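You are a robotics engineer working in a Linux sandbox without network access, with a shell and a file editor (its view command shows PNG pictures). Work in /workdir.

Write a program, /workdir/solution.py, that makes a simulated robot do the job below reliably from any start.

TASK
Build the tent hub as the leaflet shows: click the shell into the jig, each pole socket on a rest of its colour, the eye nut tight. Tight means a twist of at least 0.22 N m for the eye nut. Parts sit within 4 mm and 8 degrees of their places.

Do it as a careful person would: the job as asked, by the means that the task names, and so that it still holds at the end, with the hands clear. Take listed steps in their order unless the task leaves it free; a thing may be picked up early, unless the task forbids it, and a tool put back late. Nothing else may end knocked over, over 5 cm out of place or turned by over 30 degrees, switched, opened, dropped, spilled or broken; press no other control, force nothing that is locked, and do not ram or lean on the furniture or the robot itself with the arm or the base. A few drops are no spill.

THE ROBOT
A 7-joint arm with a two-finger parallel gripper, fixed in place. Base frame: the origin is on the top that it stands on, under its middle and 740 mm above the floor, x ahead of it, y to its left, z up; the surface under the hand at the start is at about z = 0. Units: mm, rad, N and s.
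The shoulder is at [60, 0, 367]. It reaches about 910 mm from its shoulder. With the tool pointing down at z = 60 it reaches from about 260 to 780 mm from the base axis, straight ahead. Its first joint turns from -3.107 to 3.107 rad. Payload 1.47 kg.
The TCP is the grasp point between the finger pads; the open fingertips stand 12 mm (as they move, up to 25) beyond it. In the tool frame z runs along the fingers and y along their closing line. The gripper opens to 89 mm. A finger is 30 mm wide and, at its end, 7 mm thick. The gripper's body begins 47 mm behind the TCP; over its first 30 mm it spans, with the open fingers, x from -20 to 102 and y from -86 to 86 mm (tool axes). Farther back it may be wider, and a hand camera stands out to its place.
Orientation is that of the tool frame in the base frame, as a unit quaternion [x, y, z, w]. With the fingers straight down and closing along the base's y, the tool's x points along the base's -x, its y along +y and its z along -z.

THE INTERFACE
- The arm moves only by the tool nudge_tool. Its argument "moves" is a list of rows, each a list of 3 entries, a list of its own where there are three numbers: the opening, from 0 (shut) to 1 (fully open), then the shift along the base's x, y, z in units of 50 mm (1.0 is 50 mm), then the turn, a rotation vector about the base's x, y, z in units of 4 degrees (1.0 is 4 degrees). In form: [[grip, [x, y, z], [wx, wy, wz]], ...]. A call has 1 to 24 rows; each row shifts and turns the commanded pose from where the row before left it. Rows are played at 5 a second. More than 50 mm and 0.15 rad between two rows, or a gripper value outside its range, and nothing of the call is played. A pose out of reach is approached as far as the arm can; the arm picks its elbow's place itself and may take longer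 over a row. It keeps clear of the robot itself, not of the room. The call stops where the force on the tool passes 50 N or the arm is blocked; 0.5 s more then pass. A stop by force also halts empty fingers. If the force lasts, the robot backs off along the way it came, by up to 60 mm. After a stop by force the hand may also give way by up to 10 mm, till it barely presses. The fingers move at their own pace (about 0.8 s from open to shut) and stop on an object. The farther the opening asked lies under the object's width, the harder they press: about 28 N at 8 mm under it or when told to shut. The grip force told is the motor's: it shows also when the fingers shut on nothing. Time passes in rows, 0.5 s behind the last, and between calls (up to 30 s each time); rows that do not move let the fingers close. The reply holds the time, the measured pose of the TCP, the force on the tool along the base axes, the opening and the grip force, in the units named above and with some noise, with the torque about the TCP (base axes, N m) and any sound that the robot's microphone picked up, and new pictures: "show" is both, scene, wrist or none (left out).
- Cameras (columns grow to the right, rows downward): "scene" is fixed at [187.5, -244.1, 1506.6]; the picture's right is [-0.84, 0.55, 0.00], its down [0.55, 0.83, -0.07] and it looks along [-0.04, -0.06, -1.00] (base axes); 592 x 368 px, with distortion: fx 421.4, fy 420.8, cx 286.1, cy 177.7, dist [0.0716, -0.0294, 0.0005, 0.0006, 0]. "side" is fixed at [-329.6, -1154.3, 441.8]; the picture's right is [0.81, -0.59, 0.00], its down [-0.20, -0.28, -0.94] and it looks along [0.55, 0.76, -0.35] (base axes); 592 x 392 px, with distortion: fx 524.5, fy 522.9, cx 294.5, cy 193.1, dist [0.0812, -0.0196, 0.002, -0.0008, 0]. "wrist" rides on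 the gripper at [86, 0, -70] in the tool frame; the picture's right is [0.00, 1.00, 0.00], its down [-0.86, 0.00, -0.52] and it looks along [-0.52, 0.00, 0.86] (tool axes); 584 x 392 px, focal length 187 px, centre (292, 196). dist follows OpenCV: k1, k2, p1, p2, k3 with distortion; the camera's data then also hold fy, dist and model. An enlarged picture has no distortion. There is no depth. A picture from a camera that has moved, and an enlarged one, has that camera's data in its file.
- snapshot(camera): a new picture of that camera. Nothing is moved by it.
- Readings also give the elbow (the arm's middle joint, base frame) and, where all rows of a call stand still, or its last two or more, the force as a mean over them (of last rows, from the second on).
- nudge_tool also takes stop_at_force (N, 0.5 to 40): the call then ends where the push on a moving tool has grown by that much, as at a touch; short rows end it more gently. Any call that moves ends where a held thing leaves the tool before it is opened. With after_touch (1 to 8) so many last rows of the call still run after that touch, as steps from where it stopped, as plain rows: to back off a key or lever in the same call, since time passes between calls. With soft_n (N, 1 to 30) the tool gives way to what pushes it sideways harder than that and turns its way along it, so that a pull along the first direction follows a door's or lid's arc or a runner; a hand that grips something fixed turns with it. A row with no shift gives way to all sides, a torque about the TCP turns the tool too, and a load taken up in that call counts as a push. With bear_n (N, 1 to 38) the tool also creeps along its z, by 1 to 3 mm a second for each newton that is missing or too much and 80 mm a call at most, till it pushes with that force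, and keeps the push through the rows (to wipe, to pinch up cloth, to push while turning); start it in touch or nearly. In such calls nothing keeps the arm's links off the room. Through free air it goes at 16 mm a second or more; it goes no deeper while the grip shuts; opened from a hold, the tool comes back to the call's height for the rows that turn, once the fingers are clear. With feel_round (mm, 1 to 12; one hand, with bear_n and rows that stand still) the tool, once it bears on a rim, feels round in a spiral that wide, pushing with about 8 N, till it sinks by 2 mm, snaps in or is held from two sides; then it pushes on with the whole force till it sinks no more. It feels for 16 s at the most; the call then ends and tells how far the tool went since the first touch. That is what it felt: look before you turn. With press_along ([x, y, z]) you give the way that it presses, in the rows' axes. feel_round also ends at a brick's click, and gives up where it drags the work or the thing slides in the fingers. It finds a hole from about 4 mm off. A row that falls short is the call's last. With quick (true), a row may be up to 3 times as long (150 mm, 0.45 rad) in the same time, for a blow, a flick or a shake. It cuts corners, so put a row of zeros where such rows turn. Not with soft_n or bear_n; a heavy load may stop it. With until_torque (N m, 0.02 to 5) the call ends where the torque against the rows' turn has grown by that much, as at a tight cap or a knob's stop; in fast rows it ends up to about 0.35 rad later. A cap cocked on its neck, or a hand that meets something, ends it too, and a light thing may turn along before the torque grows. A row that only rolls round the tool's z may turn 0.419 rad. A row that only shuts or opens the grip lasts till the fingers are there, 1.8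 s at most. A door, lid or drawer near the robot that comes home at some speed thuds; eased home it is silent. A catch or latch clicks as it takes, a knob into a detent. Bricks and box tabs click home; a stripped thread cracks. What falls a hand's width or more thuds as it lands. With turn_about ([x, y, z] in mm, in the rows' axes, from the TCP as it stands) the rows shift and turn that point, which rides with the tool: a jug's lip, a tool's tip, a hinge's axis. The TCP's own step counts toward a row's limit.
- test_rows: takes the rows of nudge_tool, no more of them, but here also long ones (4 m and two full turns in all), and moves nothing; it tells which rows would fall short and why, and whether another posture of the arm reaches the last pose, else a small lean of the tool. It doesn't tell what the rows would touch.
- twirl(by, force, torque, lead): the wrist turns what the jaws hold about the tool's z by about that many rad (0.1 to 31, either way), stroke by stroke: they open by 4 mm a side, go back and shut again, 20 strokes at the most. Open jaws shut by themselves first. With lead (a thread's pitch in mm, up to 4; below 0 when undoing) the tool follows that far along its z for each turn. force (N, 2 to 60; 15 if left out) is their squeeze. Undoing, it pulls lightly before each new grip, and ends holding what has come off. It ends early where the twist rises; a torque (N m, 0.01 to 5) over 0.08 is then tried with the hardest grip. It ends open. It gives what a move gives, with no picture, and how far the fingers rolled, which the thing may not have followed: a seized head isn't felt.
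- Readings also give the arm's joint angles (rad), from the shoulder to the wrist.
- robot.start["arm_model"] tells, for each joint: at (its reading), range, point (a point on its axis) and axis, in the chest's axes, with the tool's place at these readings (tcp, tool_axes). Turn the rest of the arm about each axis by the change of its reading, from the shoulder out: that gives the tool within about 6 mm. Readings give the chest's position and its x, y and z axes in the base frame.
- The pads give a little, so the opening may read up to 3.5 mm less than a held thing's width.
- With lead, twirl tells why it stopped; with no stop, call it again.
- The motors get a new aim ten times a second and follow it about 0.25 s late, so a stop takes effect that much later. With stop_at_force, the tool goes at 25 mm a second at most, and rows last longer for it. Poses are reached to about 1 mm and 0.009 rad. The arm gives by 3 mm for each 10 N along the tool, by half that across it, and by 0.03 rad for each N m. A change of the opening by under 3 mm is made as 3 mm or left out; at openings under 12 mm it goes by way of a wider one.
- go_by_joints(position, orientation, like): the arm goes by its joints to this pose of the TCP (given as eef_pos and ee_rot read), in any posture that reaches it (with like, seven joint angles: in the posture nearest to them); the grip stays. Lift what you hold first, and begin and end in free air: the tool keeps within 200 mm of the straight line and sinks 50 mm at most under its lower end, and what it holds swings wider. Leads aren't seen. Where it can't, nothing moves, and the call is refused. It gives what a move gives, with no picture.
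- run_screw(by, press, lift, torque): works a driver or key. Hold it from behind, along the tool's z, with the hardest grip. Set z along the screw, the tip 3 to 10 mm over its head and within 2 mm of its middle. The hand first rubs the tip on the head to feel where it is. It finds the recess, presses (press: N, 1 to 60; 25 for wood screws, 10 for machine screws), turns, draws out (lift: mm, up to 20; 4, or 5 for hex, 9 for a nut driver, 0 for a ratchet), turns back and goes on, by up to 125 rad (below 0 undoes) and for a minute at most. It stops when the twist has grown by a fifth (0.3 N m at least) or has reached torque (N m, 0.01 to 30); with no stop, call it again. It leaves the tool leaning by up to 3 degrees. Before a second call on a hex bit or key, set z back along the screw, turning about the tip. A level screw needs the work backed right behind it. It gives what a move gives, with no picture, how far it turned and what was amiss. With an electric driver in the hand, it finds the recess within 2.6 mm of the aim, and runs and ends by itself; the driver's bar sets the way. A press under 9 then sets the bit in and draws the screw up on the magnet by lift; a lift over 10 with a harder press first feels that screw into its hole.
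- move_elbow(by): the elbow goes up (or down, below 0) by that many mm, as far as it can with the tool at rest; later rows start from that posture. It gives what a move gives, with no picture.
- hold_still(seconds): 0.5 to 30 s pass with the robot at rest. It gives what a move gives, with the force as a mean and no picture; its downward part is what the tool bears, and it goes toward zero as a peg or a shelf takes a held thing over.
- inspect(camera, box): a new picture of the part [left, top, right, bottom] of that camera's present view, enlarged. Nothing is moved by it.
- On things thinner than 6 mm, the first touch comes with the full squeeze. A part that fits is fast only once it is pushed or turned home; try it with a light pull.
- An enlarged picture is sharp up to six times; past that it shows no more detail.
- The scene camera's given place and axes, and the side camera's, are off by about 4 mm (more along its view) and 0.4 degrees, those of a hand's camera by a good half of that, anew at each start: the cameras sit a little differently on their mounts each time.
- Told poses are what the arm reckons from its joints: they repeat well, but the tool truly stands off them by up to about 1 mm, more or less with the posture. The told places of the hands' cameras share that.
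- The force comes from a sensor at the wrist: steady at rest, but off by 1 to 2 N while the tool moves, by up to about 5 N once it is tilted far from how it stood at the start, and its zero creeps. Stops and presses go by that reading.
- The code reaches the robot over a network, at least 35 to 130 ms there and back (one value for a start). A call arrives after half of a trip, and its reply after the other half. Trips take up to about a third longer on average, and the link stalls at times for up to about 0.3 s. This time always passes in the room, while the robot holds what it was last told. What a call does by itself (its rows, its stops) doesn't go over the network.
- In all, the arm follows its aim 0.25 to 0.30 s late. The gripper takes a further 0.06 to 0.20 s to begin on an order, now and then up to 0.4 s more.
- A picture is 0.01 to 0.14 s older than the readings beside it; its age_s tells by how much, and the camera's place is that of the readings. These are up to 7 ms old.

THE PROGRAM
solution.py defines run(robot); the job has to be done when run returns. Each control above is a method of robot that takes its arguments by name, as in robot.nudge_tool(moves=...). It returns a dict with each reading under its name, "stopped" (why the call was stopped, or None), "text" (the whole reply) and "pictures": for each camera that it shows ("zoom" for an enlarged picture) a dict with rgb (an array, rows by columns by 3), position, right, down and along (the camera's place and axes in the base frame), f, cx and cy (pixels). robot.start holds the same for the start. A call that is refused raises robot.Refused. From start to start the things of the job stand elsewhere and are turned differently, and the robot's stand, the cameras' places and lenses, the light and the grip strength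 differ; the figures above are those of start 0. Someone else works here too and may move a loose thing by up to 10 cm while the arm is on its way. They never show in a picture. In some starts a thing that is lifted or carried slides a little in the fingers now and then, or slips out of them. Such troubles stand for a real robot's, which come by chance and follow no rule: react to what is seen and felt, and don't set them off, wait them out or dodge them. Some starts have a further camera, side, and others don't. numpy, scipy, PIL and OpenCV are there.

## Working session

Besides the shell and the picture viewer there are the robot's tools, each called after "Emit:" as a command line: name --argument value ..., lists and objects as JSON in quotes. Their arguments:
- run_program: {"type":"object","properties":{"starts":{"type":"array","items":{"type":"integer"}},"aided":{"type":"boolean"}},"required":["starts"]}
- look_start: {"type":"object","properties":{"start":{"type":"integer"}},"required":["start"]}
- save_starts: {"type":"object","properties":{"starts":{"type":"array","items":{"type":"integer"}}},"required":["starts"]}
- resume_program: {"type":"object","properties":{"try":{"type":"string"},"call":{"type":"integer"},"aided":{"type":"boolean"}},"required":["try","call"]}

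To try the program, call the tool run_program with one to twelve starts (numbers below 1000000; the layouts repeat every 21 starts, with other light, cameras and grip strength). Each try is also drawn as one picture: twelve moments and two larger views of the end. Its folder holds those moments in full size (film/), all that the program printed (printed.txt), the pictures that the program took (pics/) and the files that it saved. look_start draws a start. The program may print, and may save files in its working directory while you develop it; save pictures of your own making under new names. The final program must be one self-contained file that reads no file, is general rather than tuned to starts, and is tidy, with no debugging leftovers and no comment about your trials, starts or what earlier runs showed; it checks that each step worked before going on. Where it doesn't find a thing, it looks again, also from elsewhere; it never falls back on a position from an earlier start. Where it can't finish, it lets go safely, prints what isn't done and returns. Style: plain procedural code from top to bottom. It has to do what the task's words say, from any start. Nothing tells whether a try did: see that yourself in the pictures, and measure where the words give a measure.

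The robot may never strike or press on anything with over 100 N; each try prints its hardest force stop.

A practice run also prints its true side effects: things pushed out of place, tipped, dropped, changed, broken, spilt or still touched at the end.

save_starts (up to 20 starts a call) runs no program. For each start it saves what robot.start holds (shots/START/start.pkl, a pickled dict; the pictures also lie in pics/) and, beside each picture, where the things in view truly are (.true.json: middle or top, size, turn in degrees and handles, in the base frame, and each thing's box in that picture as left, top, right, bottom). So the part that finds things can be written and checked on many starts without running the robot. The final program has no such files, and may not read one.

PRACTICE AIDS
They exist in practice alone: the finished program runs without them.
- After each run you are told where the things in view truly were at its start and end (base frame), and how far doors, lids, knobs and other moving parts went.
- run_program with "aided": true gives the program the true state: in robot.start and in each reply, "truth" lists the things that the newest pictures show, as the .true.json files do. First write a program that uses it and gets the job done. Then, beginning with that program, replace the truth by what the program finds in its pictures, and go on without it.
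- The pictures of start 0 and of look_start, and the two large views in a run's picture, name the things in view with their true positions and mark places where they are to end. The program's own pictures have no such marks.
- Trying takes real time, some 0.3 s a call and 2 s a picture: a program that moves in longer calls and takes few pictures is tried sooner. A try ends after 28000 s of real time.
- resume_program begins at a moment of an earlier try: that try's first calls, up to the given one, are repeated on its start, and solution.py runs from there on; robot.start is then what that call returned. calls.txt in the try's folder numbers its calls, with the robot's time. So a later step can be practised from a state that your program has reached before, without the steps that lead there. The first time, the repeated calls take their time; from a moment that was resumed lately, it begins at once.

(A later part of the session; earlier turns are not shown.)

Emit:
run_program --starts '[59,60,61,42,44,46,49,56]'

```text
start 59: the program ran to its end; ended at 820 s after 439 calls; force stops 0; side effects: none; picture: runs/038_start59/film.png
truly, at the start (base frame, mm): buffer ring middle [773.0, -347.0, 9.0], turned -124.0 degrees; blue pole socket middle [185.0, 254.0, 9.0], turned 75.0 degrees; blue pole socket middle [380.0, 17.0, 17.0], turned 64.0 degrees; blue pole socket middle [482.0, 95.0, 9.0], turned 10.0 degrees; blue pole socket middle [379.0, -89.0, 9.0], turned 59.0 degrees; red pole socket middle [236.0, 87.0, 17.0], turned 64.0 degrees; red pole socket middle [303.0, 17.0, 17.0], turned -89.0 degrees; hub cover middle [824.0, -237.0, 9.0], turned 19.0 degrees; thick washer middle [389.0, -333.0, 4.0], turned 31.0 degrees; hub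 shell middle [678.0, -284.0, 33.0], turned 46.0 degrees; eye nut middle [387.0, -234.0, 9.0], turned 153.0 degrees; leaflet middle [705.0, 124.0, 133.0], turned -43.0 degrees; socket rest middle [292.0, 64.0, 9.0], turned -26.0 degrees
truly, at the end (base frame, mm): buffer ring middle [523.0, -113.0, 26.0], turned -108.0 degrees; blue pole socket middle [453.0, -43.0, 26.0], turned -45.0 degrees; blue pole socket middle [591.0, -95.0, 26.0], turned 15.0 degrees; blue pole socket middle [572.0, -162.0, 26.0], turned -45.0 degrees; blue pole socket middle [542.0, -47.0, 26.0], turned 75.0 degrees; red pole socket middle [458.0, -131.0, 26.0], turned -165.0 degrees; red pole socket middle [506.0, -181.0, 26.0], turned -105.0 degrees; hub cover middle [524.0, -113.0, 45.0], turned 16.0 degrees; thick washer middle [524.0, -113.0, 58.0], turned 58.0 degrees; hub shell middle [523.0, -113.0, 38.0], turned 75.0 degrees; eye nut middle [523.0, -113.0, 88.0], turned -62.0 degrees; leaflet middle [705.0, 124.0, 133.0], turned -43.0 degrees; socket rest middle [291.0, 64.0, 9.0], turned -26.0 degrees
The tent hub is built and the eye nut is tight.

start 60: the program ran to its end; ended at 954 s after 507 calls; force stops 0; side effects: none; picture: runs/038_start60/film.png
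truly, at the start (base frame, mm): buffer ring middle [381.0, 453.0, 9.0], turned -174.0 degrees; blue pole socket middle [167.0, 244.0, 9.0], turned -74.0 degrees; blue pole socket middle [207.0, 56.0, 9.0], turned -25.0 degrees; blue pole socket middle [160.0, 402.0, 9.0], turned -127.0 degrees; blue pole socket middle [41.0, 427.0, 9.0], turned 143.0 degrees; red pole socket middle [-46.0, 278.0, 17.0], turned 88.0 degrees; red pole socket middle [74.0, 275.0, 17.0], turned 88.0 degrees; hub cover middle [716.0, 363.0, 9.0], turned 84.0 degrees; thick washer middle [553.0, 245.0, 4.0], turned -54.0 degrees; hub shell middle [518.0, 402.0, 33.0], turned -130.0 degrees; eye nut middle [680.0, 221.0, 9.0], turned -83.0 degrees
truly, at the end (base frame, mm): buffer ring middle [300.0, 290.0, 26.0], turned 171.0 degrees; blue pole socket middle [370.0, 291.0, 26.0], turned 0.0 degrees; blue pole socket middle [334.0, 349.0, 26.0], turned 60.0 degrees; blue pole socket middle [232.0, 290.0, 26.0], turned -180.0 degrees; blue pole socket middle [266.0, 349.0, 26.0], turned 120.0 degrees; red pole socket middle [335.0, 230.0, 26.0], turned -60.0 degrees; red pole socket middle [266.0, 231.0, 26.0], turned -120.0 degrees; hub cover middle [301.0, 290.0, 45.0], turned 99.0 degrees; thick washer middle [301.0, 290.0, 58.0], turned -25.0 degrees; hub shell middle [300.0, 290.0, 38.0], turned -120.0 degrees; eye nut middle [300.0, 290.0, 88.0], turned -1.0 degrees; leaflet middle [289.0, 595.0, 133.0], turned 1.0 degrees; socket rest middle [13.0, 281.0, 9.0], turned -2.0 degrees
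The tent hub is built and the eye nut is tight.

start 61: the program ran to its end; ended at 861 s after 432 calls; force stops 0; side effects: none; picture: runs/038_start61/film.png
truly, at the start (base frame, mm): buffer ring middle [279.0, -208.0, 9.0], turned -148.0 degrees; blue pole socket middle [181.0, -7.0, 9.0], turned 132.0 degrees; blue pole socket middle [373.0, 137.0, 9.0], turned -37.0 degrees; blue pole socket middle [302.0, 318.0, 9.0], turned -3.0 degrees; blue pole socket middle [261.0, 235.0, 9.0], turned 114.0 degrees; red pole socket middle [186.0, -71.0, 9.0], turned -80.0 degrees; red pole socket middle [524.0, 20.0, 9.0], turned 100.0 degrees; hub cover middle [632.0, -341.0, 9.0], turned 179.0 degrees; thick washer middle [369.0, -253.0, 4.0], turned -2.0 degrees; hub shell middle [525.0, -197.0, 33.0], turned 105.0 degrees; eye nut middle [384.0, -351.0, 9.0], turned -9.0 degrees; leaflet middle [636.0, 124.0, 133.0], turned -46.0 degrees
truly, at the end (base frame, mm): buffer ring middle [382.0, -42.0, 26.0], turned -118.0 degrees; blue pole socket middle [334.0, 7.0, 26.0], turned 135.0 degrees; blue pole socket middle [449.0, -25.0, 26.0], turned 15.0 degrees; blue pole socket middle [431.0, -91.0, 26.0], turned -45.0 degrees; blue pole socket middle [400.0, 24.0, 26.0], turned 75.0 degrees; red pole socket middle [314.0, -60.0, 26.0], turned -165.0 degrees; red pole socket middle [365.0, -109.0, 26.0], turned -105.0 degrees; hub cover middle [382.0, -42.0, 45.0], turned -151.0 degrees; thick washer middle [382.0, -43.0, 58.0], turned 25.0 degrees; hub shell middle [382.0, -42.0, 38.0], turned 135.0 degrees; eye nut middle [382.0, -42.0, 88.0], turned 118.0 degrees; leaflet middle [636.0, 124.0, 133.0], turned -46.0 degrees; socket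 rest middle [177.0, 156.0, 9.0], turned -45.0 degrees
The tent hub is built and the eye nut is tight.

start 42: the program ran to its end; ended at 841 s after 435 calls; force stops 0; side effects: none; picture: runs/038_start42/film.png
truly, at the start (base frame, mm): buffer ring middle [105.0, -546.0, 9.0], turned 166.0 degrees; blue pole socket middle [350.0, -99.0, 9.0], turned -135.0 degrees; blue pole socket middle [231.0, -165.0, 17.0], turned 0.0 degrees; blue pole socket middle [386.0, 33.0, 9.0], turned -139.0 degrees; blue pole socket middle [259.0, 32.0, 17.0], turned 87.0 degrees; red pole socket middle [29.0, -227.0, 9.0], turned -94.0 degrees; red pole socket middle [221.0, -213.0, 9.0], turned -176.0 degrees; hub cover middle [-8.0, -582.0, 9.0], turned 92.0 degrees; thick washer middle [221.0, -549.0, 4.0], turned 94.0 degrees; hub shell middle [342.0, -694.0, 33.0], turned 28.0 degrees; eye nut middle [375.0, -520.0, 9.0], turned 168.0 degrees
truly, at the end (base frame, mm): buffer ring middle [240.0, -350.0, 26.0], turned 180.0 degrees; blue pole socket middle [300.0, -316.0, 26.0], turned 30.0 degrees; blue pole socket middle [300.0, -385.0, 26.0], turned -30.0 degrees; blue pole socket middle [240.0, -281.0, 26.0], turned 90.0 degrees; blue pole socket middle [240.0, -419.0, 26.0], turned -90.0 degrees; red pole socket middle [180.0, -384.0, 26.0], turned -150.0 degrees; red pole socket middle [180.0, -315.0, 26.0], turned 150.0 degrees; hub cover middle [240.0, -350.0, 45.0], turned 121.0 degrees; thick washer middle [240.0, -350.0, 58.0], turned 109.0 degrees; hub shell middle [240.0, -350.0, 38.0], turned 90.0 degrees; eye nut middle [240.0, -350.0, 88.0], turned -106.0 degrees; leaflet middle [522.0, -396.0, 133.0], turned -90.0 degrees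; socket rest middle [235.0, -65.0, 9.0], turned -90.0 degrees
The tent hub is built and the eye nut is tight.

start 44: the program ran to its end; ended at 1673 s after 753 calls; force stops 0; side effects: none; picture: runs/038_start44/film.png
truly, at the start (base frame, mm): buffer ring middle [603.0, -438.0, 9.0], turned 49.0 degrees; blue pole socket middle [302.0, 289.0, 9.0], turned -5.0 degrees; blue pole socket middle [410.0, 120.0, 9.0], turned -23.0 degrees; blue pole socket middle [198.0, -21.0, 9.0], turned -20.0 degrees; blue pole socket middle [363.0, 212.0, 9.0], turned -109.0 degrees; red pole socket middle [294.0, -196.0, 9.0], turned -57.0 degrees; red pole socket middle [64.0, 253.0, 9.0], turned -108.0 degrees; hub cover middle [798.0, -301.0, 9.0], turned 48.0 degrees; thick washer middle [449.0, -253.0, 4.0], turned -180.0 degrees; hub shell middle [638.0, -182.0, 33.0], turned -37.0 degrees; eye nut middle [544.0, -310.0, 9.0], turned -150.0 degrees; leaflet middle [680.0, 135.0, 133.0], turned -53.0 degrees; socket rest middle [247.0, 156.0, 9.0], turned -45.0 degrees
truly, at the end (base frame, mm): buffer ring middle [537.0, -316.0, 21.0], turned -115.0 degrees; blue pole socket middle [519.0, -249.0, 16.0], turned 102.0 degrees; blue pole socket middle [472.0, -299.0, 16.0], turned 162.0 degrees; blue pole socket middle [489.0, -363.0, 16.0], turned -137.0 degrees; blue pole socket middle [556.0, -381.0, 16.0], turned -74.0 degrees; red pole socket middle [585.0, -268.0, 16.0], turned 42.0 degrees; red pole socket middle [603.0, -332.0, 16.0], turned -14.0 degrees; hub cover middle [537.0, -316.0, 40.0], turned -149.0 degrees; thick washer middle [537.0, -317.0, 53.0], turned -1.0 degrees; hub shell middle [536.0, -316.0, 33.0],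 turned 107.0 degrees; eye nut middle [536.0, -316.0, 89.0], turned 60.0 degrees
Stopped: the eye nut was not found. Not done: eye nut.

start 46: the program ran to its end; ended at 889 s after 463 calls; force stops 0; side effects: none; picture: runs/038_start46/film.png
truly, at the start (base frame, mm): buffer ring middle [456.0, 136.0, 9.0], turned 1.0 degrees; blue pole socket middle [572.0, -583.0, 9.0], turned 152.0 degrees; blue pole socket middle [484.0, -422.0, 9.0], turned -111.0 degrees; blue pole socket middle [666.0, -199.0, 9.0], turned 70.0 degrees; blue pole socket middle [733.0, -250.0, 9.0], turned -130.0 degrees; red pole socket middle [580.0, -491.0, 9.0], turned -23.0 degrees; red pole socket middle [571.0, -327.0, 9.0], turned -117.0 degrees; hub cover middle [225.0, -102.0, 9.0], turned 21.0 degrees; thick washer middle [557.0, -59.0, 4.0], turned -97.0 degrees; hub shell middle [397.0, 24.0, 33.0], turned -128.0 degrees; eye nut middle [351.0, -154.0, 9.0], turned 122.0 degrees
truly, at the end (base frame, mm): buffer ring middle [466.0, -241.0, 26.0], turned -59.0 degrees; blue pole socket middle [420.0, -192.0, 26.0], turned 136.0 degrees; blue pole socket middle [448.0, -307.0, 26.0], turned -104.0 degrees; blue pole socket middle [514.0, -290.0, 26.0], turned -44.0 degrees; blue pole socket middle [400.0, -257.0, 26.0], turned -164.0 degrees; red pole socket middle [534.0, -223.0, 26.0], turned 16.0 degrees; red pole socket middle [485.0, -174.0, 26.0], turned 77.0 degrees; hub cover middle [467.0, -241.0, 45.0], turned 21.0 degrees; thick washer middle [467.0, -241.0, 58.0], turned -131.0 degrees; hub shell middle [467.0, -241.0, 38.0], turned -168.0 degrees; eye nut middle [467.0, -241.0, 88.0], turned -95.0 degrees; leaflet middle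 [204.0, -413.0, 133.0], turned 133.0 degrees; socket rest middle [672.0, -439.0, 9.0], turned 135.0 degrees
The tent hub is built and the eye nut is tight.

start 49: the program ran to its end; ended at 955 s after 489 calls; force stops 0; side effects: none; picture: runs/038_start49/film.png
truly, at the start (base frame, mm): buffer ring middle [231.0, -599.0, 9.0], turned -99.0 degrees; blue pole socket middle [199.0, 229.0, 9.0], turned 37.0 degrees; blue pole socket middle [357.0, 1.0, 9.0], turned -118.0 degrees; blue pole socket middle [373.0, -113.0, 9.0], turned 136.0 degrees; blue pole socket middle [45.0, -228.0, 9.0], turned -68.0 degrees; red pole socket middle [231.0, 95.0, 17.0], turned 0.0 degrees; red pole socket middle [256.0, 17.0, 17.0], turned 86.0 degrees; hub cover middle [168.0, -731.0, 9.0], turned 117.0 degrees; thick washer middle [371.0, -571.0, 4.0], turned -5.0 degrees; hub shell middle [288.0, -439.0, 33.0], turned -176.0 degrees; eye nut middle [106.0, -577.0, 9.0], turned -72.0 degrees; leaflet middle [538.0, -201.0, 133.0], turned -91.0 degrees
truly, at the end (base frame, mm): buffer ring middle [240.0, -250.0, 26.0], turned -70.0 degrees; blue pole socket middle [299.0, -285.0, 26.0], turned -30.0 degrees; blue pole socket middle [240.0, -319.0, 26.0], turned -90.0 degrees; blue pole socket middle [300.0, -216.0, 26.0], turned 30.0 degrees; blue pole socket middle [240.0, -181.0, 26.0], turned 90.0 degrees; red pole socket middle [180.0, -285.0, 26.0], turned -150.0 degrees; red pole socket middle [180.0, -217.0, 26.0], turned 150.0 degrees; hub cover middle [240.0, -251.0, 45.0], turned 87.0 degrees; thick washer middle [239.0, -250.0, 58.0], turned -4.0 degrees; hub shell middle [240.0, -250.0, 38.0], turned -150.0 degrees; eye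 nut middle [240.0, -250.0, 88.0], turned -107.0 degrees; leaflet middle [538.0, -201.0, 133.0], turned -91.0 degrees; socket rest middle [235.0, 35.0, 9.0], turned -90.0 degrees
The tent hub is built and the eye nut is tight.

start 56: the program ran to its end; ended at 919 s after 470 calls; force stops 0; side effects: none; picture: runs/038_start56/film.png
truly, at the start (base frame, mm): buffer ring middle [724.0, -282.0, 9.0], turned -167.0 degrees; blue pole socket middle [103.0, 261.0, 13.0], turned -56.0 degrees; blue pole socket middle [367.0, 130.0, 9.0], turned 60.0 degrees; blue pole socket middle [325.0, 231.0, 9.0], turned 106.0 degrees; blue pole socket middle [289.0, 357.0, 9.0], turned 118.0 degrees; red pole socket middle [246.0, -51.0, 9.0], turned 55.0 degrees; red pole socket middle [213.0, 72.0, 17.0], turned 40.0 degrees; hub cover middle [565.0, -374.0, 9.0], turned -142.0 degrees; thick washer middle [630.0, -234.0, 4.0], turned -97.0 degrees; hub shell middle [366.0, -267.0, 33.0], turned -106.0 degrees; eye nut middle [853.0, -186.0, 9.0], turned -155.0 degrees
truly, at the end (base frame, mm): buffer ring middle [453.0, -43.0, 26.0], turned -153.0 degrees; blue pole socket middle [470.0, 25.0, 26.0], turned 75.0 degrees; blue pole socket middle [502.0, -91.0, 26.0], turned -45.0 degrees; blue pole socket middle [519.0, -24.0, 26.0], turned 15.0 degrees; blue pole socket middle [404.0, 7.0, 26.0], turned 135.0 degrees; red pole socket middle [385.0, -61.0, 26.0], turned -165.0 degrees; red pole socket middle [435.0, -109.0, 26.0], turned -105.0 degrees; hub cover middle [453.0, -42.0, 45.0], turned -113.0 degrees; thick washer middle [452.0, -42.0, 58.0], turned -91.0 degrees; hub shell middle [453.0, -42.0, 38.0], turned -45.0 degrees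; eye nut middle [453.0, -42.0, 88.0], turned 103.0 degrees; leaflet middle [681.0, 60.0, 133.0], turned -38.0 degrees; socket rest middle [178.0, 121.0, 9.0], turned -50.0 degrees
The tent hub is built and the eye nut is tight.
```

```bash
cd /workdir; awk '/CHECKPOINT handle eye nut/{on=1} on{print}' runs/038_start44/trace.txt | grep -v "adopt\|picture" | head -150 | cut -c1-220
```

```text
CHECKPOINT handle eye nut call 233
  > plan_pick eye nut stand cost 7.2 [ 532.3 -301.4   27.9] tilt 56.0 yaw -52.1 op 50.8 (2.0s)
234 go_by   t440 [ 523.5 -159.5  111.8] F [-0.6, 0.7, 0.1] T 0.02 w 37.6 0.1 [ 0.16  0.42 -0.4   2.45  0.23 -0.03  0.97]  
235 go_by   t442 [ 532.4 -300.3   85.4] F [-1.8, 1.5, 0.2] T 0.14 w 37.6 0.1 [ 0.16  1.   -0.53  2.31  0.39 -0.82  0.55]  
236 nudge 1  t443 [ 532.6 -300.2   85.5] F [-1.6, 1.3, 0.0] T 0.12 w 50.7 0.1   mean force: [-1.55, 1.31, 0.03]
  > refit eye nut q 0.51 [ 555.4 -332.7   15. ] tilt 76.0 yaw 119.6 moved [-1.3  0.  -0.1] (0.4s)
  > plan_pick eye nut stand cost 7.9 [ 537.  -300.3   29.2] tilt 48.0 yaw -60.4 op 50.8 (2.6s)
238 nudge 2  t447 [ 537.8 -299.6   87.5] F [-1.4, 1.5, 0.2] T 0.12 w 50.7 0.0   
239 nudge 4 {'stop_at_force': 6} t450 [ 537.  -299.6   49.1] F [-1.4, 1.1, 0.1] T 0.13 w 50.7 0.0   
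240 nudge 11 {'stop_at_force': 4} t452 [ 537.9 -298.9   26.6] F [-1.6, 1.3, 0.8] T 0.15 w 50.7 0.1  stopped in row 11: the force on the tool changed by as much  
241 nudge 1  t453 [ 536.6 -298.9   27.5] F [-1.3, 0.8, 0.1] T 0.14 w 50.7 0.0   
242 nudge 1  t455 [ 537.3 -299.7   27.6] F [-1.5, 1.4, 0.3] T 0.13 w 38.8 27.9   mean force: [-1.35, 1.24, 0.36]
243 nudge 4  t457 [ 537.2 -299.2   61.9] F [-1.5, 0.9, -0.5] T 0.14 w 38.8 28.2   
  > pick eye nut stand True (5.4s)
244 nudge 1  t458 [ 536.5 -299.2   76.7] F [-1.5, 1.0, -0.6] T 0.14 w 38.8 27.9   
245 go_by   t460 [ 521.8 -286.8   83.5] F [-0.7, 0.6, -0.6] T 0.03 w 38.8 27.7 [ 0.    0.66 -0.49  2.1   0.43  0.29  0.68]  
246 go_by   t461 [ 541.3 -270.2   89.6] F [0.0, 0.4, -0.3] T 0.01 w 38.8 27.9 [-0.62  0.7   0.01  1.77  0.41  0.83  0.83]  
247 go_by   t463 [ 536.4 -323.    95.9] F [0.3, 0.0, -0.1] T 0.07 w 38.8 27.7 [-1.08  1.    0.35  1.36  0.4   1.23  0.87]  
  > examine_held eye nut True [16.3 -0.2 37.1] change [ 1.1 -0.   1.2] turn [-0. -0.  0.] q [0.29 0.64 0.65 0.65] (0.2s)
249 nudge 1  t464 [ 535.3 -323.9   97.8] F [0.7, 0.3, -0.2] T 0.09 w 38.8 28.1   
250 nudge 5 {'stop_at_force': 8} t466 [ 535.6 -323.7   52.2] F [0.3, 0.0, 0.4] T 0.07 w 38.8 27.9   
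251 nudge 7 {'stop_at_force': 4} t468 [ 535.8 -323.6   40.8] F [0.3, 0.1, 1.6] T 0.05 w 38.8 28.4  stopped in row 7: the force on the tool changed by as much a 
  > set_down left 0.6 part [ 540.5 -311.4    3.1] tilt 11.8 yaw 160.1 target [ 540.1 -311.4    2.5] tilt 12.0 yaw 160.0 (0.0s)
252 nudge 1  t470 [ 535.8 -323.5   40.7] F [0.4, 0.2, 1.2] T 0.07 w 46.7 0.1   mean force: [0.31, 0.13, 1.2]
253 nudge 5  t471 [ 535.3 -323.5   99. ] F [0.2, 0.4, 0.9] T 0.04 w 46.7 0.1   
  > plan_pick eye nut seat cost 1.5 [ 540.5 -311.3   46.1] tilt 0.1 yaw -19.9 op 20 (0.3s)
CHECKPOINT handle eye nut call 253
  > plan_pick eye nut seat cost 1.5 [ 540.5 -311.3   46.1] tilt 0.1 yaw -19.9 op 20 (0.3s)
254 nudge 1  t474 [ 535.1 -323.1  114.2] F [0.3, -0.1, 0.7] T 0.07 w 19.6 0.1   
255 go_by   t476 [ 540.1 -309.9  113.6] F [-0.1, 0.4, 0.0] T -0.01 w 19.6 0.0 [-0.58  0.63  0.    1.81  0.    0.7  -0.23]  
256 nudge 1  t477 [ 540.8 -310.2  103.3] F [-0.2, 0.4, 0.4] T 0.01 w 19.6 0.0   
257 nudge 1  t478 [ 540.6 -310.1  103.4] F [-0.1, 0.4, 0.3] T 0.01 w 19.6 0.1   mean force: [-0.2, 0.33, 0.38]
  > refit eye nut q 0.48 [ 540.5 -311.5   -0. ] tilt 0.1 yaw 158.7 moved [ 0.  -0.1 -0. ] (0.5s)
  > plan_pick eye nut seat cost 0.0 [ 540.5 -311.4   46.1] tilt 0.1 yaw -21.3 op 20 (0.3s)
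259 nudge 1  t479 [ 540.7 -310.   103.3] F [-0.1, 0.4, 0.2] T 0.01 w 19.6 0.0   
260 nudge 4 {'stop_at_force': 6} t481 [ 540.6 -310.4   66.2] F [-0.2, 0.3, 0.2] T 0.01 w 19.6 0.1   
261 nudge 9 {'stop_at_force': 4} t484 [ 540.6 -310.4   45.3] F [-0.1, 0.4, 0.3] T 0.02 w 19.6 0.2   
262 nudge 1  t485 [ 540.5 -310.4   45.3] F [-0.3, 0.4, 0.2] T 0.01 w 8.0 27.8   mean force: [-0.15, 0.31, 0.26]
263 nudge 4  t487 [ 541.  -310.2   80.8] F [0.1, 0.2, -0.6] T 0.01 w 8.0 28.0   
  > pick eye nut seat True (1.4s)
264 go_by   t490 [452.6 -42.4 164.9] F [-0.2, 0.0, -0.6] T 0.01 w 8.0 27.4 [-0.17  0.06  0.06  2.51  0.    0.58 -2.46]  
  > examine_held eye nut True [-0.   0.  45.5] change [-0.   0.1 -0. ] turn [-0. -0. -0.] q [0.58 0.58 0.61 0.57] (0.2s)
266 nudge 1  t492 [452.5 -42.5 164.8] F [0.1, 0.1, -0.4] T 0.0 w 8.0 28.4   
267 nudge 4 {'stop_at_force': 8} t494 [452.6 -42.6 124.8] F [-0.1, 0.2, -0.6] T 0.01 w 8.0 28.1   
268 nudge 10 {'stop_at_force': 4} t495 [453.1 -43.2 118. ] F [-0.1, 0.3, 0.4] T 0.0 w 8.0 27.9  stopped in row 5: the force on the tool changed by as much a 
  > set_down left 11.3 part [452.9 -44.   72.7] tilt 0.2 yaw -45.5 target [452.1 -43.6  61.4] tilt 0.0 yaw -45.2 (0.0s)
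269 nudge 1  t496 [453.  -43.2 118. ] F [2.4, 0.4, -0.8] T -0.01 w 8.0 27.5   
270 nudge 6 {'until_torque': 0.15} t498 [452.4 -43.2 118. ] F [0.4, -1.4, 3.0] T 0.05 w 8.0 27.9   
271 nudge 6 {'until_torque': 0.15} t500 [451.9 -43.  117.8] F [-1.7, 0.8, 4.4] T 0.05 w 8.0 27.8   
272 nudge 6 {'until_torque': 0.15} t502 [451.7 -42.1 117.5] F [-2.7, 0.3, 1.7] T 0.05 w 8.0 27.6   
273 nudge 6 {'until_torque': 0.15} t504 [451.9 -41.6 117.4] F [-1.0, 3.2, 0.5] T 0.04 w 8.0 28.2   
274 nudge 6 {'until_torque': 0.15} t506 [452.4 -41.4 117.1] F [2.1, 1.4, -0.9] T 0.01 w 8.0 27.9   
275 nudge 6 {'until_torque': 0.15} t507 [453.1 -41.4 117. ] F [2.3, 0.9, 2.6] T 0.06 w 8.0 27.9   
276 nudge 4  t509 [452.4 -41.2 119.6] F [0.2, 0.0, -1.6] T 0.01 w 8.0 28.2   heard: pop
277 nudge 15  t512 [451.7 -41.6 168.6] F [-0.1, 0.2, -5.2] T 0.02 w 8.0 28.4   
278 go_by_joints REFUSED it found no way there; nothing moved
278 go_by_joints REFUSED it found no way there; nothing moved
278 go_by_joints REFUSED it found no way there; nothing moved
278 go_by_joints REFUSED it found no way there; nothing moved
278 go_by_joints REFUSED it found no way there; nothing moved
278 go_by   t517 [ 412.2 -167.3  139.1] F [2.4, 0.3, -0.1] T -0.08 w 8.0 27.8 [ 0.56  0.61 -1.    2.14  0.41  1.1   2.5 ]  
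279 go_by   t519 [ 540.7 -310.2  105.3] F [-0.1, 0.8, -4.0] T 0.01 w 8.0 28.3 [-0.55  0.65 -0.02  1.8   0.02  0.69  1.86]  
  > examine_held eye nut True [ 5.1  0.1 38.4] change [  5.2   0.  -10.2] turn [-0.1 -2.5 -0.4] q [0.45 0.45 0.51 0.62] (0.2s)
281 go_by   t521 [ 546.4 -305.9  103.1] F [-1.3, 0.0, 7.4] T -0.02 w 8.0 28.1 [-0.49  0.66 -0.07  1.8  -0.    0.68  1.56]  
  > examine_held eye nut True [ 5.2  0.1 38.4] change [0. 0. 0.] turn [0. 0. 0.] q [0.61 0.61 0.62 0.6 ] (0.2s)
283 nudge 1  t522 [ 546.5 -305.7  103.1] F [-1.1, 0.0, 7.3] T 0.0 w 8.0 27.5   
284 nudge 5 {'stop_at_force': 8} t523 [ 547.2 -305.8  103.2] F [-1.2, 0.6, -1.3] T 0.02 w 8.0 27.8  stopped in row 2: the force on the tool changed by as much a 
  > set_down left 65.2 part [ 543.5 -312.6   65.2] tilt 0.5 yaw 60.3 target [ 540.1 -311.4    0. ] tilt 0.0 yaw 60.0 (0.0s)
285 go_by   t525 [ 547.1 -305.3  103.1] F [-0.3, 1.3, 7.1] T 0.02 w 8.0 27.9 [-0.48  0.66 -0.07  1.8  -0.    0.68  1.56]  
  > examine_held eye nut True [ 5.2  0.1 38.4] change [-0.  0. -0.] turn [ 0.  0. -0.] q [0.61 0.61 0.61 0.48] (0.2s)
287 nudge 1  t526 [ 547.1 -305.3  103.1] F [-0.2, 1.2, 7.1] T 0.0 w 8.0 28.0   
288 nudge 5 {'stop_at_force': 8} t527 [ 547.2 -305.9  103.2] F [-1.0, 0.6, -1.4] T 0.02 w 8.0 28.2  stopped in row 2: the force on the tool changed by as much a 
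  > set_down left 65.3 part [ 543.3 -312.7   65.3] tilt 0.4 yaw 60.2 target [ 540.1 -311.4    0. ] tilt 0.0 yaw 60.0 (0.0s)
289 go_by   t528 [ 546.9 -305.8  103.1] F [-1.2, 0.5, 7.6] T 0.03 w 8.0 27.7 [-0.48  0.66 -0.07  1.8   0.    0.68  1.56]  
  > examine_held eye nut True [ 5.1  0.1 38.4] change [-0. -0. -0.] turn [ 0. -0. -0.] q [0.62 0.62 0.62 0.51] (0.2s)
291 nudge 1  t530 [ 546.9 -305.8  103.1] F [-1.1, 0.3, 7.5] T 0.02 w 8.0 28.0   
292 nudge 5 {'stop_at_force': 8} t531 [ 546.8 -305.7  103.1] F [-1.1, 0.7, -1.2] T 0.01 w 8.0 27.7  stopped in row 2: the force on the tool changed by as much a 
  > set_down left 65.1 part [ 543.2 -312.5   65.1] tilt 0.6 yaw 60.3 target [ 540.1 -311.4    0. ] tilt 0.0 yaw 60.0 (0.0s)
293 nudge 1  t532 [ 546.9 -305.8  103.1] F [-0.9, 0.7, -1.7] T 0.02 w 8.0 28.4   mean force: [-0.96, 0.75, -1.64]
294 go_by   t533 [ 540.9 -309.2  103.1] F [-0.1, 0.4, -2.9] T 0.0 w 8.0 28.2 [-0.49  0.65 -0.08  1.81  0.01  0.68  1.55]  
295 nudge 24 {'stop_at_force': 4} t534 [ 541.1 -309.3  103.1] F [0.1, 0.2, -2.1] T 0.0 w 8.0 27.5  stopped in row 2: the force on the tool changed by as much a 
296 nudge 1  t535 [ 541.1 -309.3  103.2] F [-0.1, 0.2, 0.0] T 0.0 w 16.3 0.1   mean force: [-0.12, 0.23, -0.44]
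297 nudge 5  t537 [ 540.7 -309.   161. ] F [-0.1, 0.4, 0.0] T 0.01 w 16.3 0.1   
298 go_by   t542 [ 537.4 -315.6  220. ] F [-0.3, 0.4, 0.1] T 0.02 w 16.3 0.0 [-0.61  0.45  0.03  1.76 -0.02  0.93 -1.73]  
299 nudge 1  t543 [ 537.5 -315.5  220. ] F [-0.1, 0.4, 0.1] T 0.01 w 88.7 0.0   mean force: [-0.17, 0.38, 0.14]
301 go_by   t546 [ 537.8 -315.4  219.8] F [-0.3, 0.4, 0.2] T 0.02 w 88.7 0.0 [-0.56  0.45 -0.02  1.75  0.01  0.94 -0.01]  
302 nudge 1  t547 [ 537.8 -315.3  219.8] F [-0.2, 0.5, 0.1] T 0.01 w 88.7 0.1   mean force: [-0.25, 0.35, 0.13]
304 go_by   t550 [ 537.6 -315.4  219.5] F [-0.1, 0.4, 0.2] T 0.01 w 88.7 0.0 [-0.58  0.45 -0.01  1.76  0.01  0.93  1.74]  
305 nudge 1  t551 [ 537.6 -315.3  219.7] F [-0.2, 0.3, 0.3] T 0.01 w 88.7 0.0   mean force: [-0.09, 0.33, 0.28]
  > locate eye nut mark -0.22 [ 510.1 -302.4   29.6] tilt 88.7 yaw -32.9 (18.3s)
307 go_by   t572 [514.3  38.8 289.2] F [0.1, 0.5, -0.1] T 0.01 w 88.7 0.1 [0.02 0.03 0.06 2.1  0.   1.06 0.88]  
308 go_by   t574 [294.5 219.  359.7] F [-0.1, -0.2, -0.1] T 0.01 w 88.7 0.0 [ 0.73 -0.45  0.02  2.36  0.01  1.33 -0.01]  
313 go_by   t586 [452.2 -42.4 359.7] F [-0.1, 0.4, 0.3] T 0.01 w 88.7 0.0 [-0.11 -0.27 -0.    2.23  0.    1.19  0.  ]  
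316 go_by   t593 [ 600.1 -261.8  359.7] F [-0.2, 0.5, 0.2] T 0.02 w 88.7 0.0 [-0.44  0.34 -0.02  1.54  0.01  1.15  0.  ]  
321 go_by   t606 [ 599.9 -261.   359.5] F [-0.4, 0.6, 0.3] T 0.03 w 88.7 0.0 [-0.44  0.34 -0.02  1.54  0.01  1.15  0.  ]  
328 go_by   t621 [519.1  69.1 359.5] F [-0.2, 0.3, 0.0] T 0.03 w 88.7 0.0 [ 0.05 -0.04  0.09  2.    0.01  1.18 -0.79]  
329 go_by   t622 [295.  218.3 359.5] F [-0.2, 0.2, -0.1] T 0.01 w 88.7 0.1 [ 0.74 -0.44  0.01  2.36  0.    1.33 -1.58]  
336 go_by   t637 [294.6 219.4 359.7] F [-0.4, 0.5, -0.2] T 0.03 w 88.7 0.0 [ 0.74 -0.44  0.01  2.36  0.    1.33 -1.57]  
341 go_by   t649 [518.9  69.2 359.8] F [-0.2, 0.5, 0.3] T 0.01 w 88.7 0.0 [ 0.26 -0.04 -0.12  2.    0.    1.18  0.  ]  
342 go_by   t652 [ 599.7 -261.8  360. ] F [-0.3, 0.3, 0.2] T 0.02 w 88.7 0.1 [-0.44  0.34 -0.02  1.54  0.01  1.15  1.56]  
  > survey missing [] (71.4s)
  > plan_pick eye nut stand cost 7.9 [ 541.  -319.    30.2] tilt 28.0 yaw -34.8 op 50.8 (1.3s)
CHECKPOINT handle eye nut call 346
  > plan_pick eye nut stand cost 7.9 [ 541.  -319.    30.2] tilt 28.0 yaw -34.8 op 50.8 (1.3s)
347 go_by   t668 [ 541.3 -318.1   88. ] F [0.6, -0.6, -0.1] T -0.01 w 88.7 0.0 [-0.6   1.14  0.02  0.94 -0.01  1.55  0.02]  
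348 nudge 1  t670 [ 541.5 -318.1   88.1] F [0.6, -0.6, -0.1] T -0.01 w 50.7 0.1   mean force: [0.6, -0.62, -0.02]
  > refit eye nut q 0.22 [ 561.9 -304.3   15. ] tilt 76.0 yaw 140.5 moved [45.9 -2.7  0.1] (0.6s)
  > pick eye nut stand False (2.1s)
350 go_by   t674 [ 538.4 -315.9  219.5] F [-0.1, 0.4, 0.3] T 0.01 w 50.7 0.1 [-0.61  0.45  0.03  1.75 -0.01  0.94 -1.74]  
351 nudge 1  t675 [ 538.5 -315.9  219.4] F [-0.1, 0.4, 0.4] T 0.01 w 88.7 0.1   mean force: [-0.13, 0.39, 0.3]
353 go_by   t678 [ 538.8 -315.4  219.8] F [0.0, 0.3, 0.0] T 0.01 w 88.7 0.1 [-0.57  0.45 -0.02  1.75  0.01  0.93 -0.  ]  
354 nudge 1  t679 [ 538.5 -315.5  219.5] F [0.0, 0.3, 0.0] T 0.02 w 88.7 0.0   mean force: [-0.07, 0.27, 0.03]
356 go_by   t682 [ 537.9 -316.1  219.6] F [-0.3, 0.2, 0.4] T 0.02 w 88.7 0.0 [-0.57  0.45 -0.01  1.76  0.    0.93  1.74]  
357 nudge 1  t683 [ 538.  -315.9  219.6] F [-0.2, 0.3, 0.5] T 0.02 w 88.7 0.1   mean force: [-0.28, 0.21, 0.4]
  > locate eye nut mark -0.20 [ 509.7 -303.    26.5] tilt 89.7 yaw -32.7 (18.1s)
359 go_by   t703 [514.3  38.9 289.6] F [-0.3, 0.1, 0.6] T 0.02 w 88.7 0.1 [0.02 0.03 0.07 2.1  0.   1.06 0.87]  
360 go_by   t705 [294.  218.9 359.6] F [-0.3, 0.5, 0.0] T 0.03 w 88.7 0.1 [ 0.74 -0.45  0.01  2.36  0.    1.33 -0.01]  
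365 go_by   t716 [452.5 -42.5 360.1] F [-0.1, 0.1, 0.3] T 0.03 w 88.7 0.1 [-0.1  -0.27 -0.    2.22  0.    1.19  0.  ]  
368 go_by   t723 [ 599.5 -261.5  360.2] F [0.0, 0.8, 0.3] T 0.02 w 88.7 0.0 [-0.41  0.34 -0.04  1.54  0.01  1.16 -0.  ]  
373 go_by   t737 [ 599.4 -261.7  359.8] F [-0.1, 0.7, 0.2] T 0.01 w 88.7 0.1 [-0.41  0.34 -0.04  1.54  0.01  1.15 -0.01]  
380 go_by   t752 [519.1  69.2 359.8] F [-0.4, 0.5, 0.4] T 0.02 w 88.7 0.2 [ 0.05 -0.04  0.09  2.    0.01  1.18 -0.79]  
381 go_by   t754 [295.2 219.2 359.8] F [-0.4, 0.3, 0.5] T 0.03 w 88.7 0.0 [ 0.74 -0.44  0.01  2.36  0.    1.33 -1.57]  
388 go_by   t768 [295.3 219.2 359.7] F [-0.3, 0.3, 0.0] T 0.03 w 88.7 0.1 [ 0.74 -0.44  0.01  2.35  0.    1.33 -1.57]  
393 go_by   t780 [518.9  68.4 359. ] F [0.0, 0.2, 0.2] T 0.02 w 88.7 0.0 [ 0.26 -0.04 -0.11  1.99 -0.    1.18  0.01]  
394 go_by   t783 [ 599.2 -261.8  359.5] F [-0.5, 0.5, 0.2] T 0.02 w 88.7 0.1 [-0.43  0.34 -0.03  1.54  0.02  1.15  1.57]  
  > survey missing ['eye nut'] (70.2s)
399 go_by   t800 [ 537.8 -316.4  220.2] F [-0.1, 0.4, 0.2] T 0.0 w 88.7 0.0 [-0.62  0.45  0.04  1.76 -0.02  0.93 -2.43]  
400 nudge 1  t801 [ 537.9 -316.2  220.2] F [0.1, 0.4, 0.3] T 0.01 w 88.7 0.1   mean force: [-0.03, 0.43, 0.18]
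402 go_by   t804 [ 538.5 -315.8  219.8] F [-0.2, 0.2, 0.0] T 0.02 w 88.7 0.0 [-0.58  0.45 -0.    1.75  0.    0.94 -0.7 ]  
403 nudge 1  t805 [ 538.5 -316.   219.7] F [-0.2, 0.3, 0.0] T 0.02 w 88.7 0.1   mean force: [-0.19, 0.28, 0.03]
405 go_by   t808 [ 538.2 -315.4  219.7] F [-0.2, 0.4, 0.3] T 0.02 w 88.7 0.1 [-0.56  0.45 -0.02  1.76  0.01  0.93  1.04]  
406 nudge 1  t809 [ 538.2 -315.4  219.7] F [-0.1, 0.5, 0.1] T 0.02 w 88.7 0.1   mean force: [-0.05, 0.42, 0.17]
  > locate eye nut mark -0.20 [ 500.8 -321.8   27.8] tilt 88.7 yaw 0.3 (17.4s)
408 go_by   t829 [514.3  38.9 289.2] F [-0.1, 0.2, 0.1] T 0.01 w 88.7 0.0 [0.02 0.03 0.06 2.11 0.   1.05 0.18]  
409 go_by   t831 [294.8 218.2 359.8] F [0.0, 0.6, 0.1] T 0.02 w 88.7 0.0 [ 0.73 -0.44  0.01  2.36  0.01  1.33 -0.71]  
414 go_by   t843 [452.9 -41.1 359.8] F [0.2, 0.5, 0.1] T 0.02 w 88.7 0.0 [-0.1  -0.27 -0.    2.22  0.    1.19 -0.69]  
417 go_by   t850 [ 599.9 -261.7  359.1] F [-0.2, 0.2, 0.3] T 0.02 w 88.7 0.1 [-0.45  0.34 -0.    1.54  0.    1.15 -0.7 ]  
422 go_by   t862 [ 599.7 -260.6  359.6] F [-0.3, 0.7, 0.3] T 0.02 w 88.7 0.0 [-0.44  0.34 -0.    1.54  0.    1.15 -0.7 ]  
429 go_by   t875 [517.7  71.5 359.3] F [0.1, 0.5, 0.0] T 0.03 w 88.7 0.0 [ 0.04 -0.05  0.12  2.    0.    1.18 -1.48]  
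430 go_by   t878 [295.5 218.8 359.5] F [0.0, 0.4, 0.0] T 0.03 w 88.7 0.0 [ 0.75 -0.44  0.    2.35 -0.    1.33 -2.26]  
437 go_by   t892 [295.4 218.9 359.5] F [-0.1, 0.3, -0.1] T 0.03 w 88.7 0.1 [ 0.75 -0.44  0.    2.35 -0.    1.33 -2.26]  
442 go_by   t906 [519.4  68.8 359.4] F [-0.3, 0.6, 0.3] T 0.02 w 88.7 0.0 [ 0.28 -0.04 -0.13  2.   -0.    1.18 -0.7 ]  
443 go_by   t909 [ 599.8 -261.2  360. ] F [-0.4, 0.7, 0.2] T 0.01 w 88.7 0.2 [-0.43  0.34 -0.02  1.54  0.    1.15  0.87]  
  > survey missing [] (71.3s)
  > plan_pick eye nut stand cost 7.8 [ 602.6 -305.3   30.1] tilt 40.0 yaw 79.3 op 50.8 (2.9s)
CHECKPOINT handle eye nut call 447
  > plan_pick eye nut stand cost 7.8 [ 602.6 -305.3   30.1] tilt 40.0 yaw 79.3 op 50.8 (2.8s)
448 go_by   t930 [ 603.1 -304.2   88. ] F [-0.4, 0.3, -0.3] T 0.09 w 88.7 0.0 [ 0.13  0.95 -0.57  1.65 -0.41  0.64 -1.27]  
449 nudge 1  t931 [ 603.  -304.2   87.7] F [-0.7, 0.5, -0.3] T 0.11 w 50.7 0.1   mean force: [-0.75, 0.48, -0.33]
  > refit eye nut q 0.25 [ 576.2 -302.8   15. ] tilt 76.0 yaw -95.3 moved [-19.9  36.4   0.1] (0.7s)
```

```bash
cd /workdir; for d in runs/03[5-8]_start*; do if grep -q "pick eye nut seat True" $d/trace.txt 2>/dev/null; then echo "== $d"; awk '/pick eye nut seat True/{on=1} on&&/set_down left/{print substr($0,1,24); go=1} go&&/until_torque.: 0.15/{last=$0; seen=1; next} go&&seen{print last; print; getline; print; exit}' $d/trace.txt | cut -c1-130; fi; done
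```

```text
== runs/035_start25
  > set_down left 7.7 pa
311 nudge 5 {'until_torque': 0.15} t547 [ 466.4 -240.4  114.4] F [0.3, -0.6, 0.3] T 0.0 w 8.2 27.9   
312 nudge 4  t549 [ 466.4 -240.5  114.4] F [1.1, -0.1, -7.5] T -0.03 w 8.2 27.8   
313 nudge 1  t550 [ 466.4 -240.6  114.4] F [-1.7, 2.9, -3.1] T -0.01 w 8.2 28.8   
== runs/036_start35
  > set_down left 7.7 pa
345 nudge 6 {'until_torque': 0.15} t563 [452.7 -42.6 114.4] F [0.4, 0.5, 0.5] T 0.01 w 8.0 28.1   
346 nudge 3  t564 [452.6 -42.5 114.4] F [2.6, -0.1, -5.6] T -0.01 w 8.0 27.8   
347 nudge 1  t565 [452.7 -42.6 114.4] F [0.1, 0.3, 0.3] T 0.0 w 8.0 28.0   
== runs/037_start26
  > set_down left 8.0 pa
394 nudge 6 {'until_torque': 0.15} t754 [ 240.9 -169.6  114.5] F [-0.8, -3.2, 2.2] T 0.05 w 7.9 27.9   
395 nudge 4  t755 [ 240.8 -169.7  114.5] F [2.5, -2.2, -9.9] T 0.02 w 7.9 27.7   
396 nudge 1  t756 [ 240.9 -169.8  114.5] F [0.4, 1.9, -3.2] T -0.01 w 7.9 28.4   
== runs/037_start32
  > set_down left 7.8 pa
315 nudge 6 {'until_torque': 0.15} t654 [452.3 -42.8 114.6] F [-1.0, -0.2, 2.9] T 0.03 w 8.2 27.9   
316 nudge 4  t655 [452.3 -42.8 114.6] F [-0.6, -0.6, -5.9] T -0.04 w 8.2 28.0   
317 nudge 1  t656 [452.4 -42.8 114.6] F [-5.1, 1.5, 0.2] T -0.04 w 8.2 27.4   
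== runs/037_start36
  > set_down left 7.8 pa
305 nudge 5 {'until_torque': 0.15} t602 [ 289.2 -249.8  114.1] F [-1.8, 1.8, 4.2] T 0.03 w 8.1 28.0   
306 nudge 4  t603 [ 289.2 -249.7  114.1] F [1.2, -1.5, -6.8] T -0.01 w 8.1 28.0   
307 nudge 1  t604 [ 289.2 -249.8  114.1] F [-0.6, 0.1, -0.7] T 0.0 w 8.1 27.6   
== runs/037_start37
  > set_down left 7.7 pa
266 nudge 6 {'until_torque': 0.15} t509 [ 522.  -113.5  114.5] F [-0.2, -0.1, 0.1] T 0.05 w 8.0 28.1   
267 nudge 3  t510 [ 522.1 -113.5  114.5] F [1.0, 1.9, -7.5] T 0.01 w 8.0 28.0   
268 nudge 1  t511 [ 522.1 -113.6  114.5] F [-1.7, 3.4, -2.8] T 0.02 w 8.0 27.8   
== runs/037_start51
  > set_down left 6.4 pa
300 nudge 6 {'until_torque': 0.15} t547 [ 522.5 -113.4  116.8] F [0.6, -0.6, -0.2] T 0.0 w 8.1 28.1   
301 nudge 3  t548 [ 522.2 -113.5  118.7] F [0.1, -0.5, -1.5] T 0.0 w 8.1 27.7   
302 nudge 14  t552 [ 522.7 -111.9  166.7] F [0.3, -0.2, -1.4] T 0.0 w 8.1 27.8   
== runs/038_start42
  > set_down left 7.6 pa
308 nudge 5 {'until_torque': 0.15} t562 [ 240.1 -350.4  113.4] F [0.2, 0.1, 0.7] T -0.02 w 8.0 27.8   
309 nudge 4  t564 [ 240.1 -350.4  113.4] F [1.1, -2.2, -6.7] T -0.03 w 8.0 27.7   
310 nudge 1  t565 [ 240.1 -350.5  113.4] F [-0.3, 1.0, 0.1] T -0.04 w 8.0 28.3   
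== runs/038_start44
  > set_down left 11.3 p
275 nudge 6 {'until_torque': 0.15} t507 [453.1 -41.4 117. ] F [2.3, 0.9, 2.6] T 0.06 w 8.0 27.9   
276 nudge 4  t509 [452.4 -41.2 119.6] F [0.2, 0.0, -1.6] T 0.01 w 8.0 28.2   heard: pop
277 nudge 15  t512 [451.7 -41.6 168.6] F [-0.1, 0.2, -5.2] T 0.02 w 8.0 28.4   
== runs/038_start46
  > set_down left 9.5 pa
319 nudge 5 {'until_torque': 0.15} t594 [ 467.  -240.5  114.3] F [0.0, -0.3, 0.2] T 0.02 w 8.1 28.0   
320 nudge 3  t595 [ 467.4 -240.6  114.5] F [-0.6, -0.1, -4.2] T 0.02 w 8.1 28.0   
321 nudge 1  t596 [ 467.2 -240.8  114.3] F [-1.3, 0.5, -1.4] T 0.03 w 8.1 28.0   
== runs/038_start49
  > set_down left 13.1 p
295 nudge 6 {'until_torque': 0.15} t554 [ 240.6 -249.7  121. ] F [3.6, -1.0, 1.9] T 0.0 w 8.0 27.7   
296 nudge 4  t555 [ 240.4 -249.4  122.9] F [-0.1, -0.2, -0.7] T 0.01 w 8.0 28.2   
297 nudge 15  t559 [ 240.  -251.4  170.8] F [-0.1, -0.3, -0.8] T 0.0 w 8.0 28.4   
== runs/038_start56
  > set_down left 8.7 pa
336 nudge 6 {'until_torque': 0.15} t625 [452.2 -42.7 114.7] F [-0.1, 0.2, 0.6] T 0.02 w 8.1 27.8   
337 nudge 4  t626 [452.2 -42.8 114.8] F [0.6, 2.2, -9.3] T -0.02 w 8.1 28.0   
338 nudge 1  t627 [452.3 -42.8 114.7] F [-3.0, 2.8, -3.5] T 0.01 w 8.1 27.2   
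== runs/038_start59
  > set_down left 7.7 pa
312 nudge 6 {'until_torque': 0.15} t547 [ 522.7 -113.6  114.6] F [0.3, -0.3, 0.6] T -0.01 w 8.0 28.1   
313 nudge 3  t548 [ 522.7 -113.6  114.7] F [-1.4, -0.2, -4.2] T -0.03 w 8.0 27.8   
314 nudge 1  t549 [ 522.8 -113.6  114.6] F [-4.1, 0.7, 0.3] T -0.02 w 8.0 28.0   
== runs/038_start60
  > set_down left 7.6 pa
375 nudge 6 {'until_torque': 0.15} t676 [300.1 289.6 114.6] F [2.9, 1.0, -1.2] T 0.01 w 8.0 28.0   
376 nudge 4  t677 [300.2 289.6 114.6] F [-0.2, 2.4, -6.8] T -0.04 w 8.0 27.9   
377 nudge 1  t678 [300.3 289.7 114.6] F [-3.5, -0.5, -0.5] T -0.02 w 8.0 28.1   
== runs/038_start61
  > set_down left 7.7 pa
305 nudge 6 {'until_torque': 0.15} t575 [381.9 -42.4 114.1] F [1.2, 1.9, 2.4] T 0.02 w 8.1 27.7   
306 nudge 4  t577 [381.9 -42.3 114.1] F [3.1, 0.4, -8.2] T -0.02 w 8.1 28.0   
307 nudge 1  t578 [381.9 -42.3 114.1] F [2.0, -0.1, -4.0] T -0.03 w 8.1 28.6   
```

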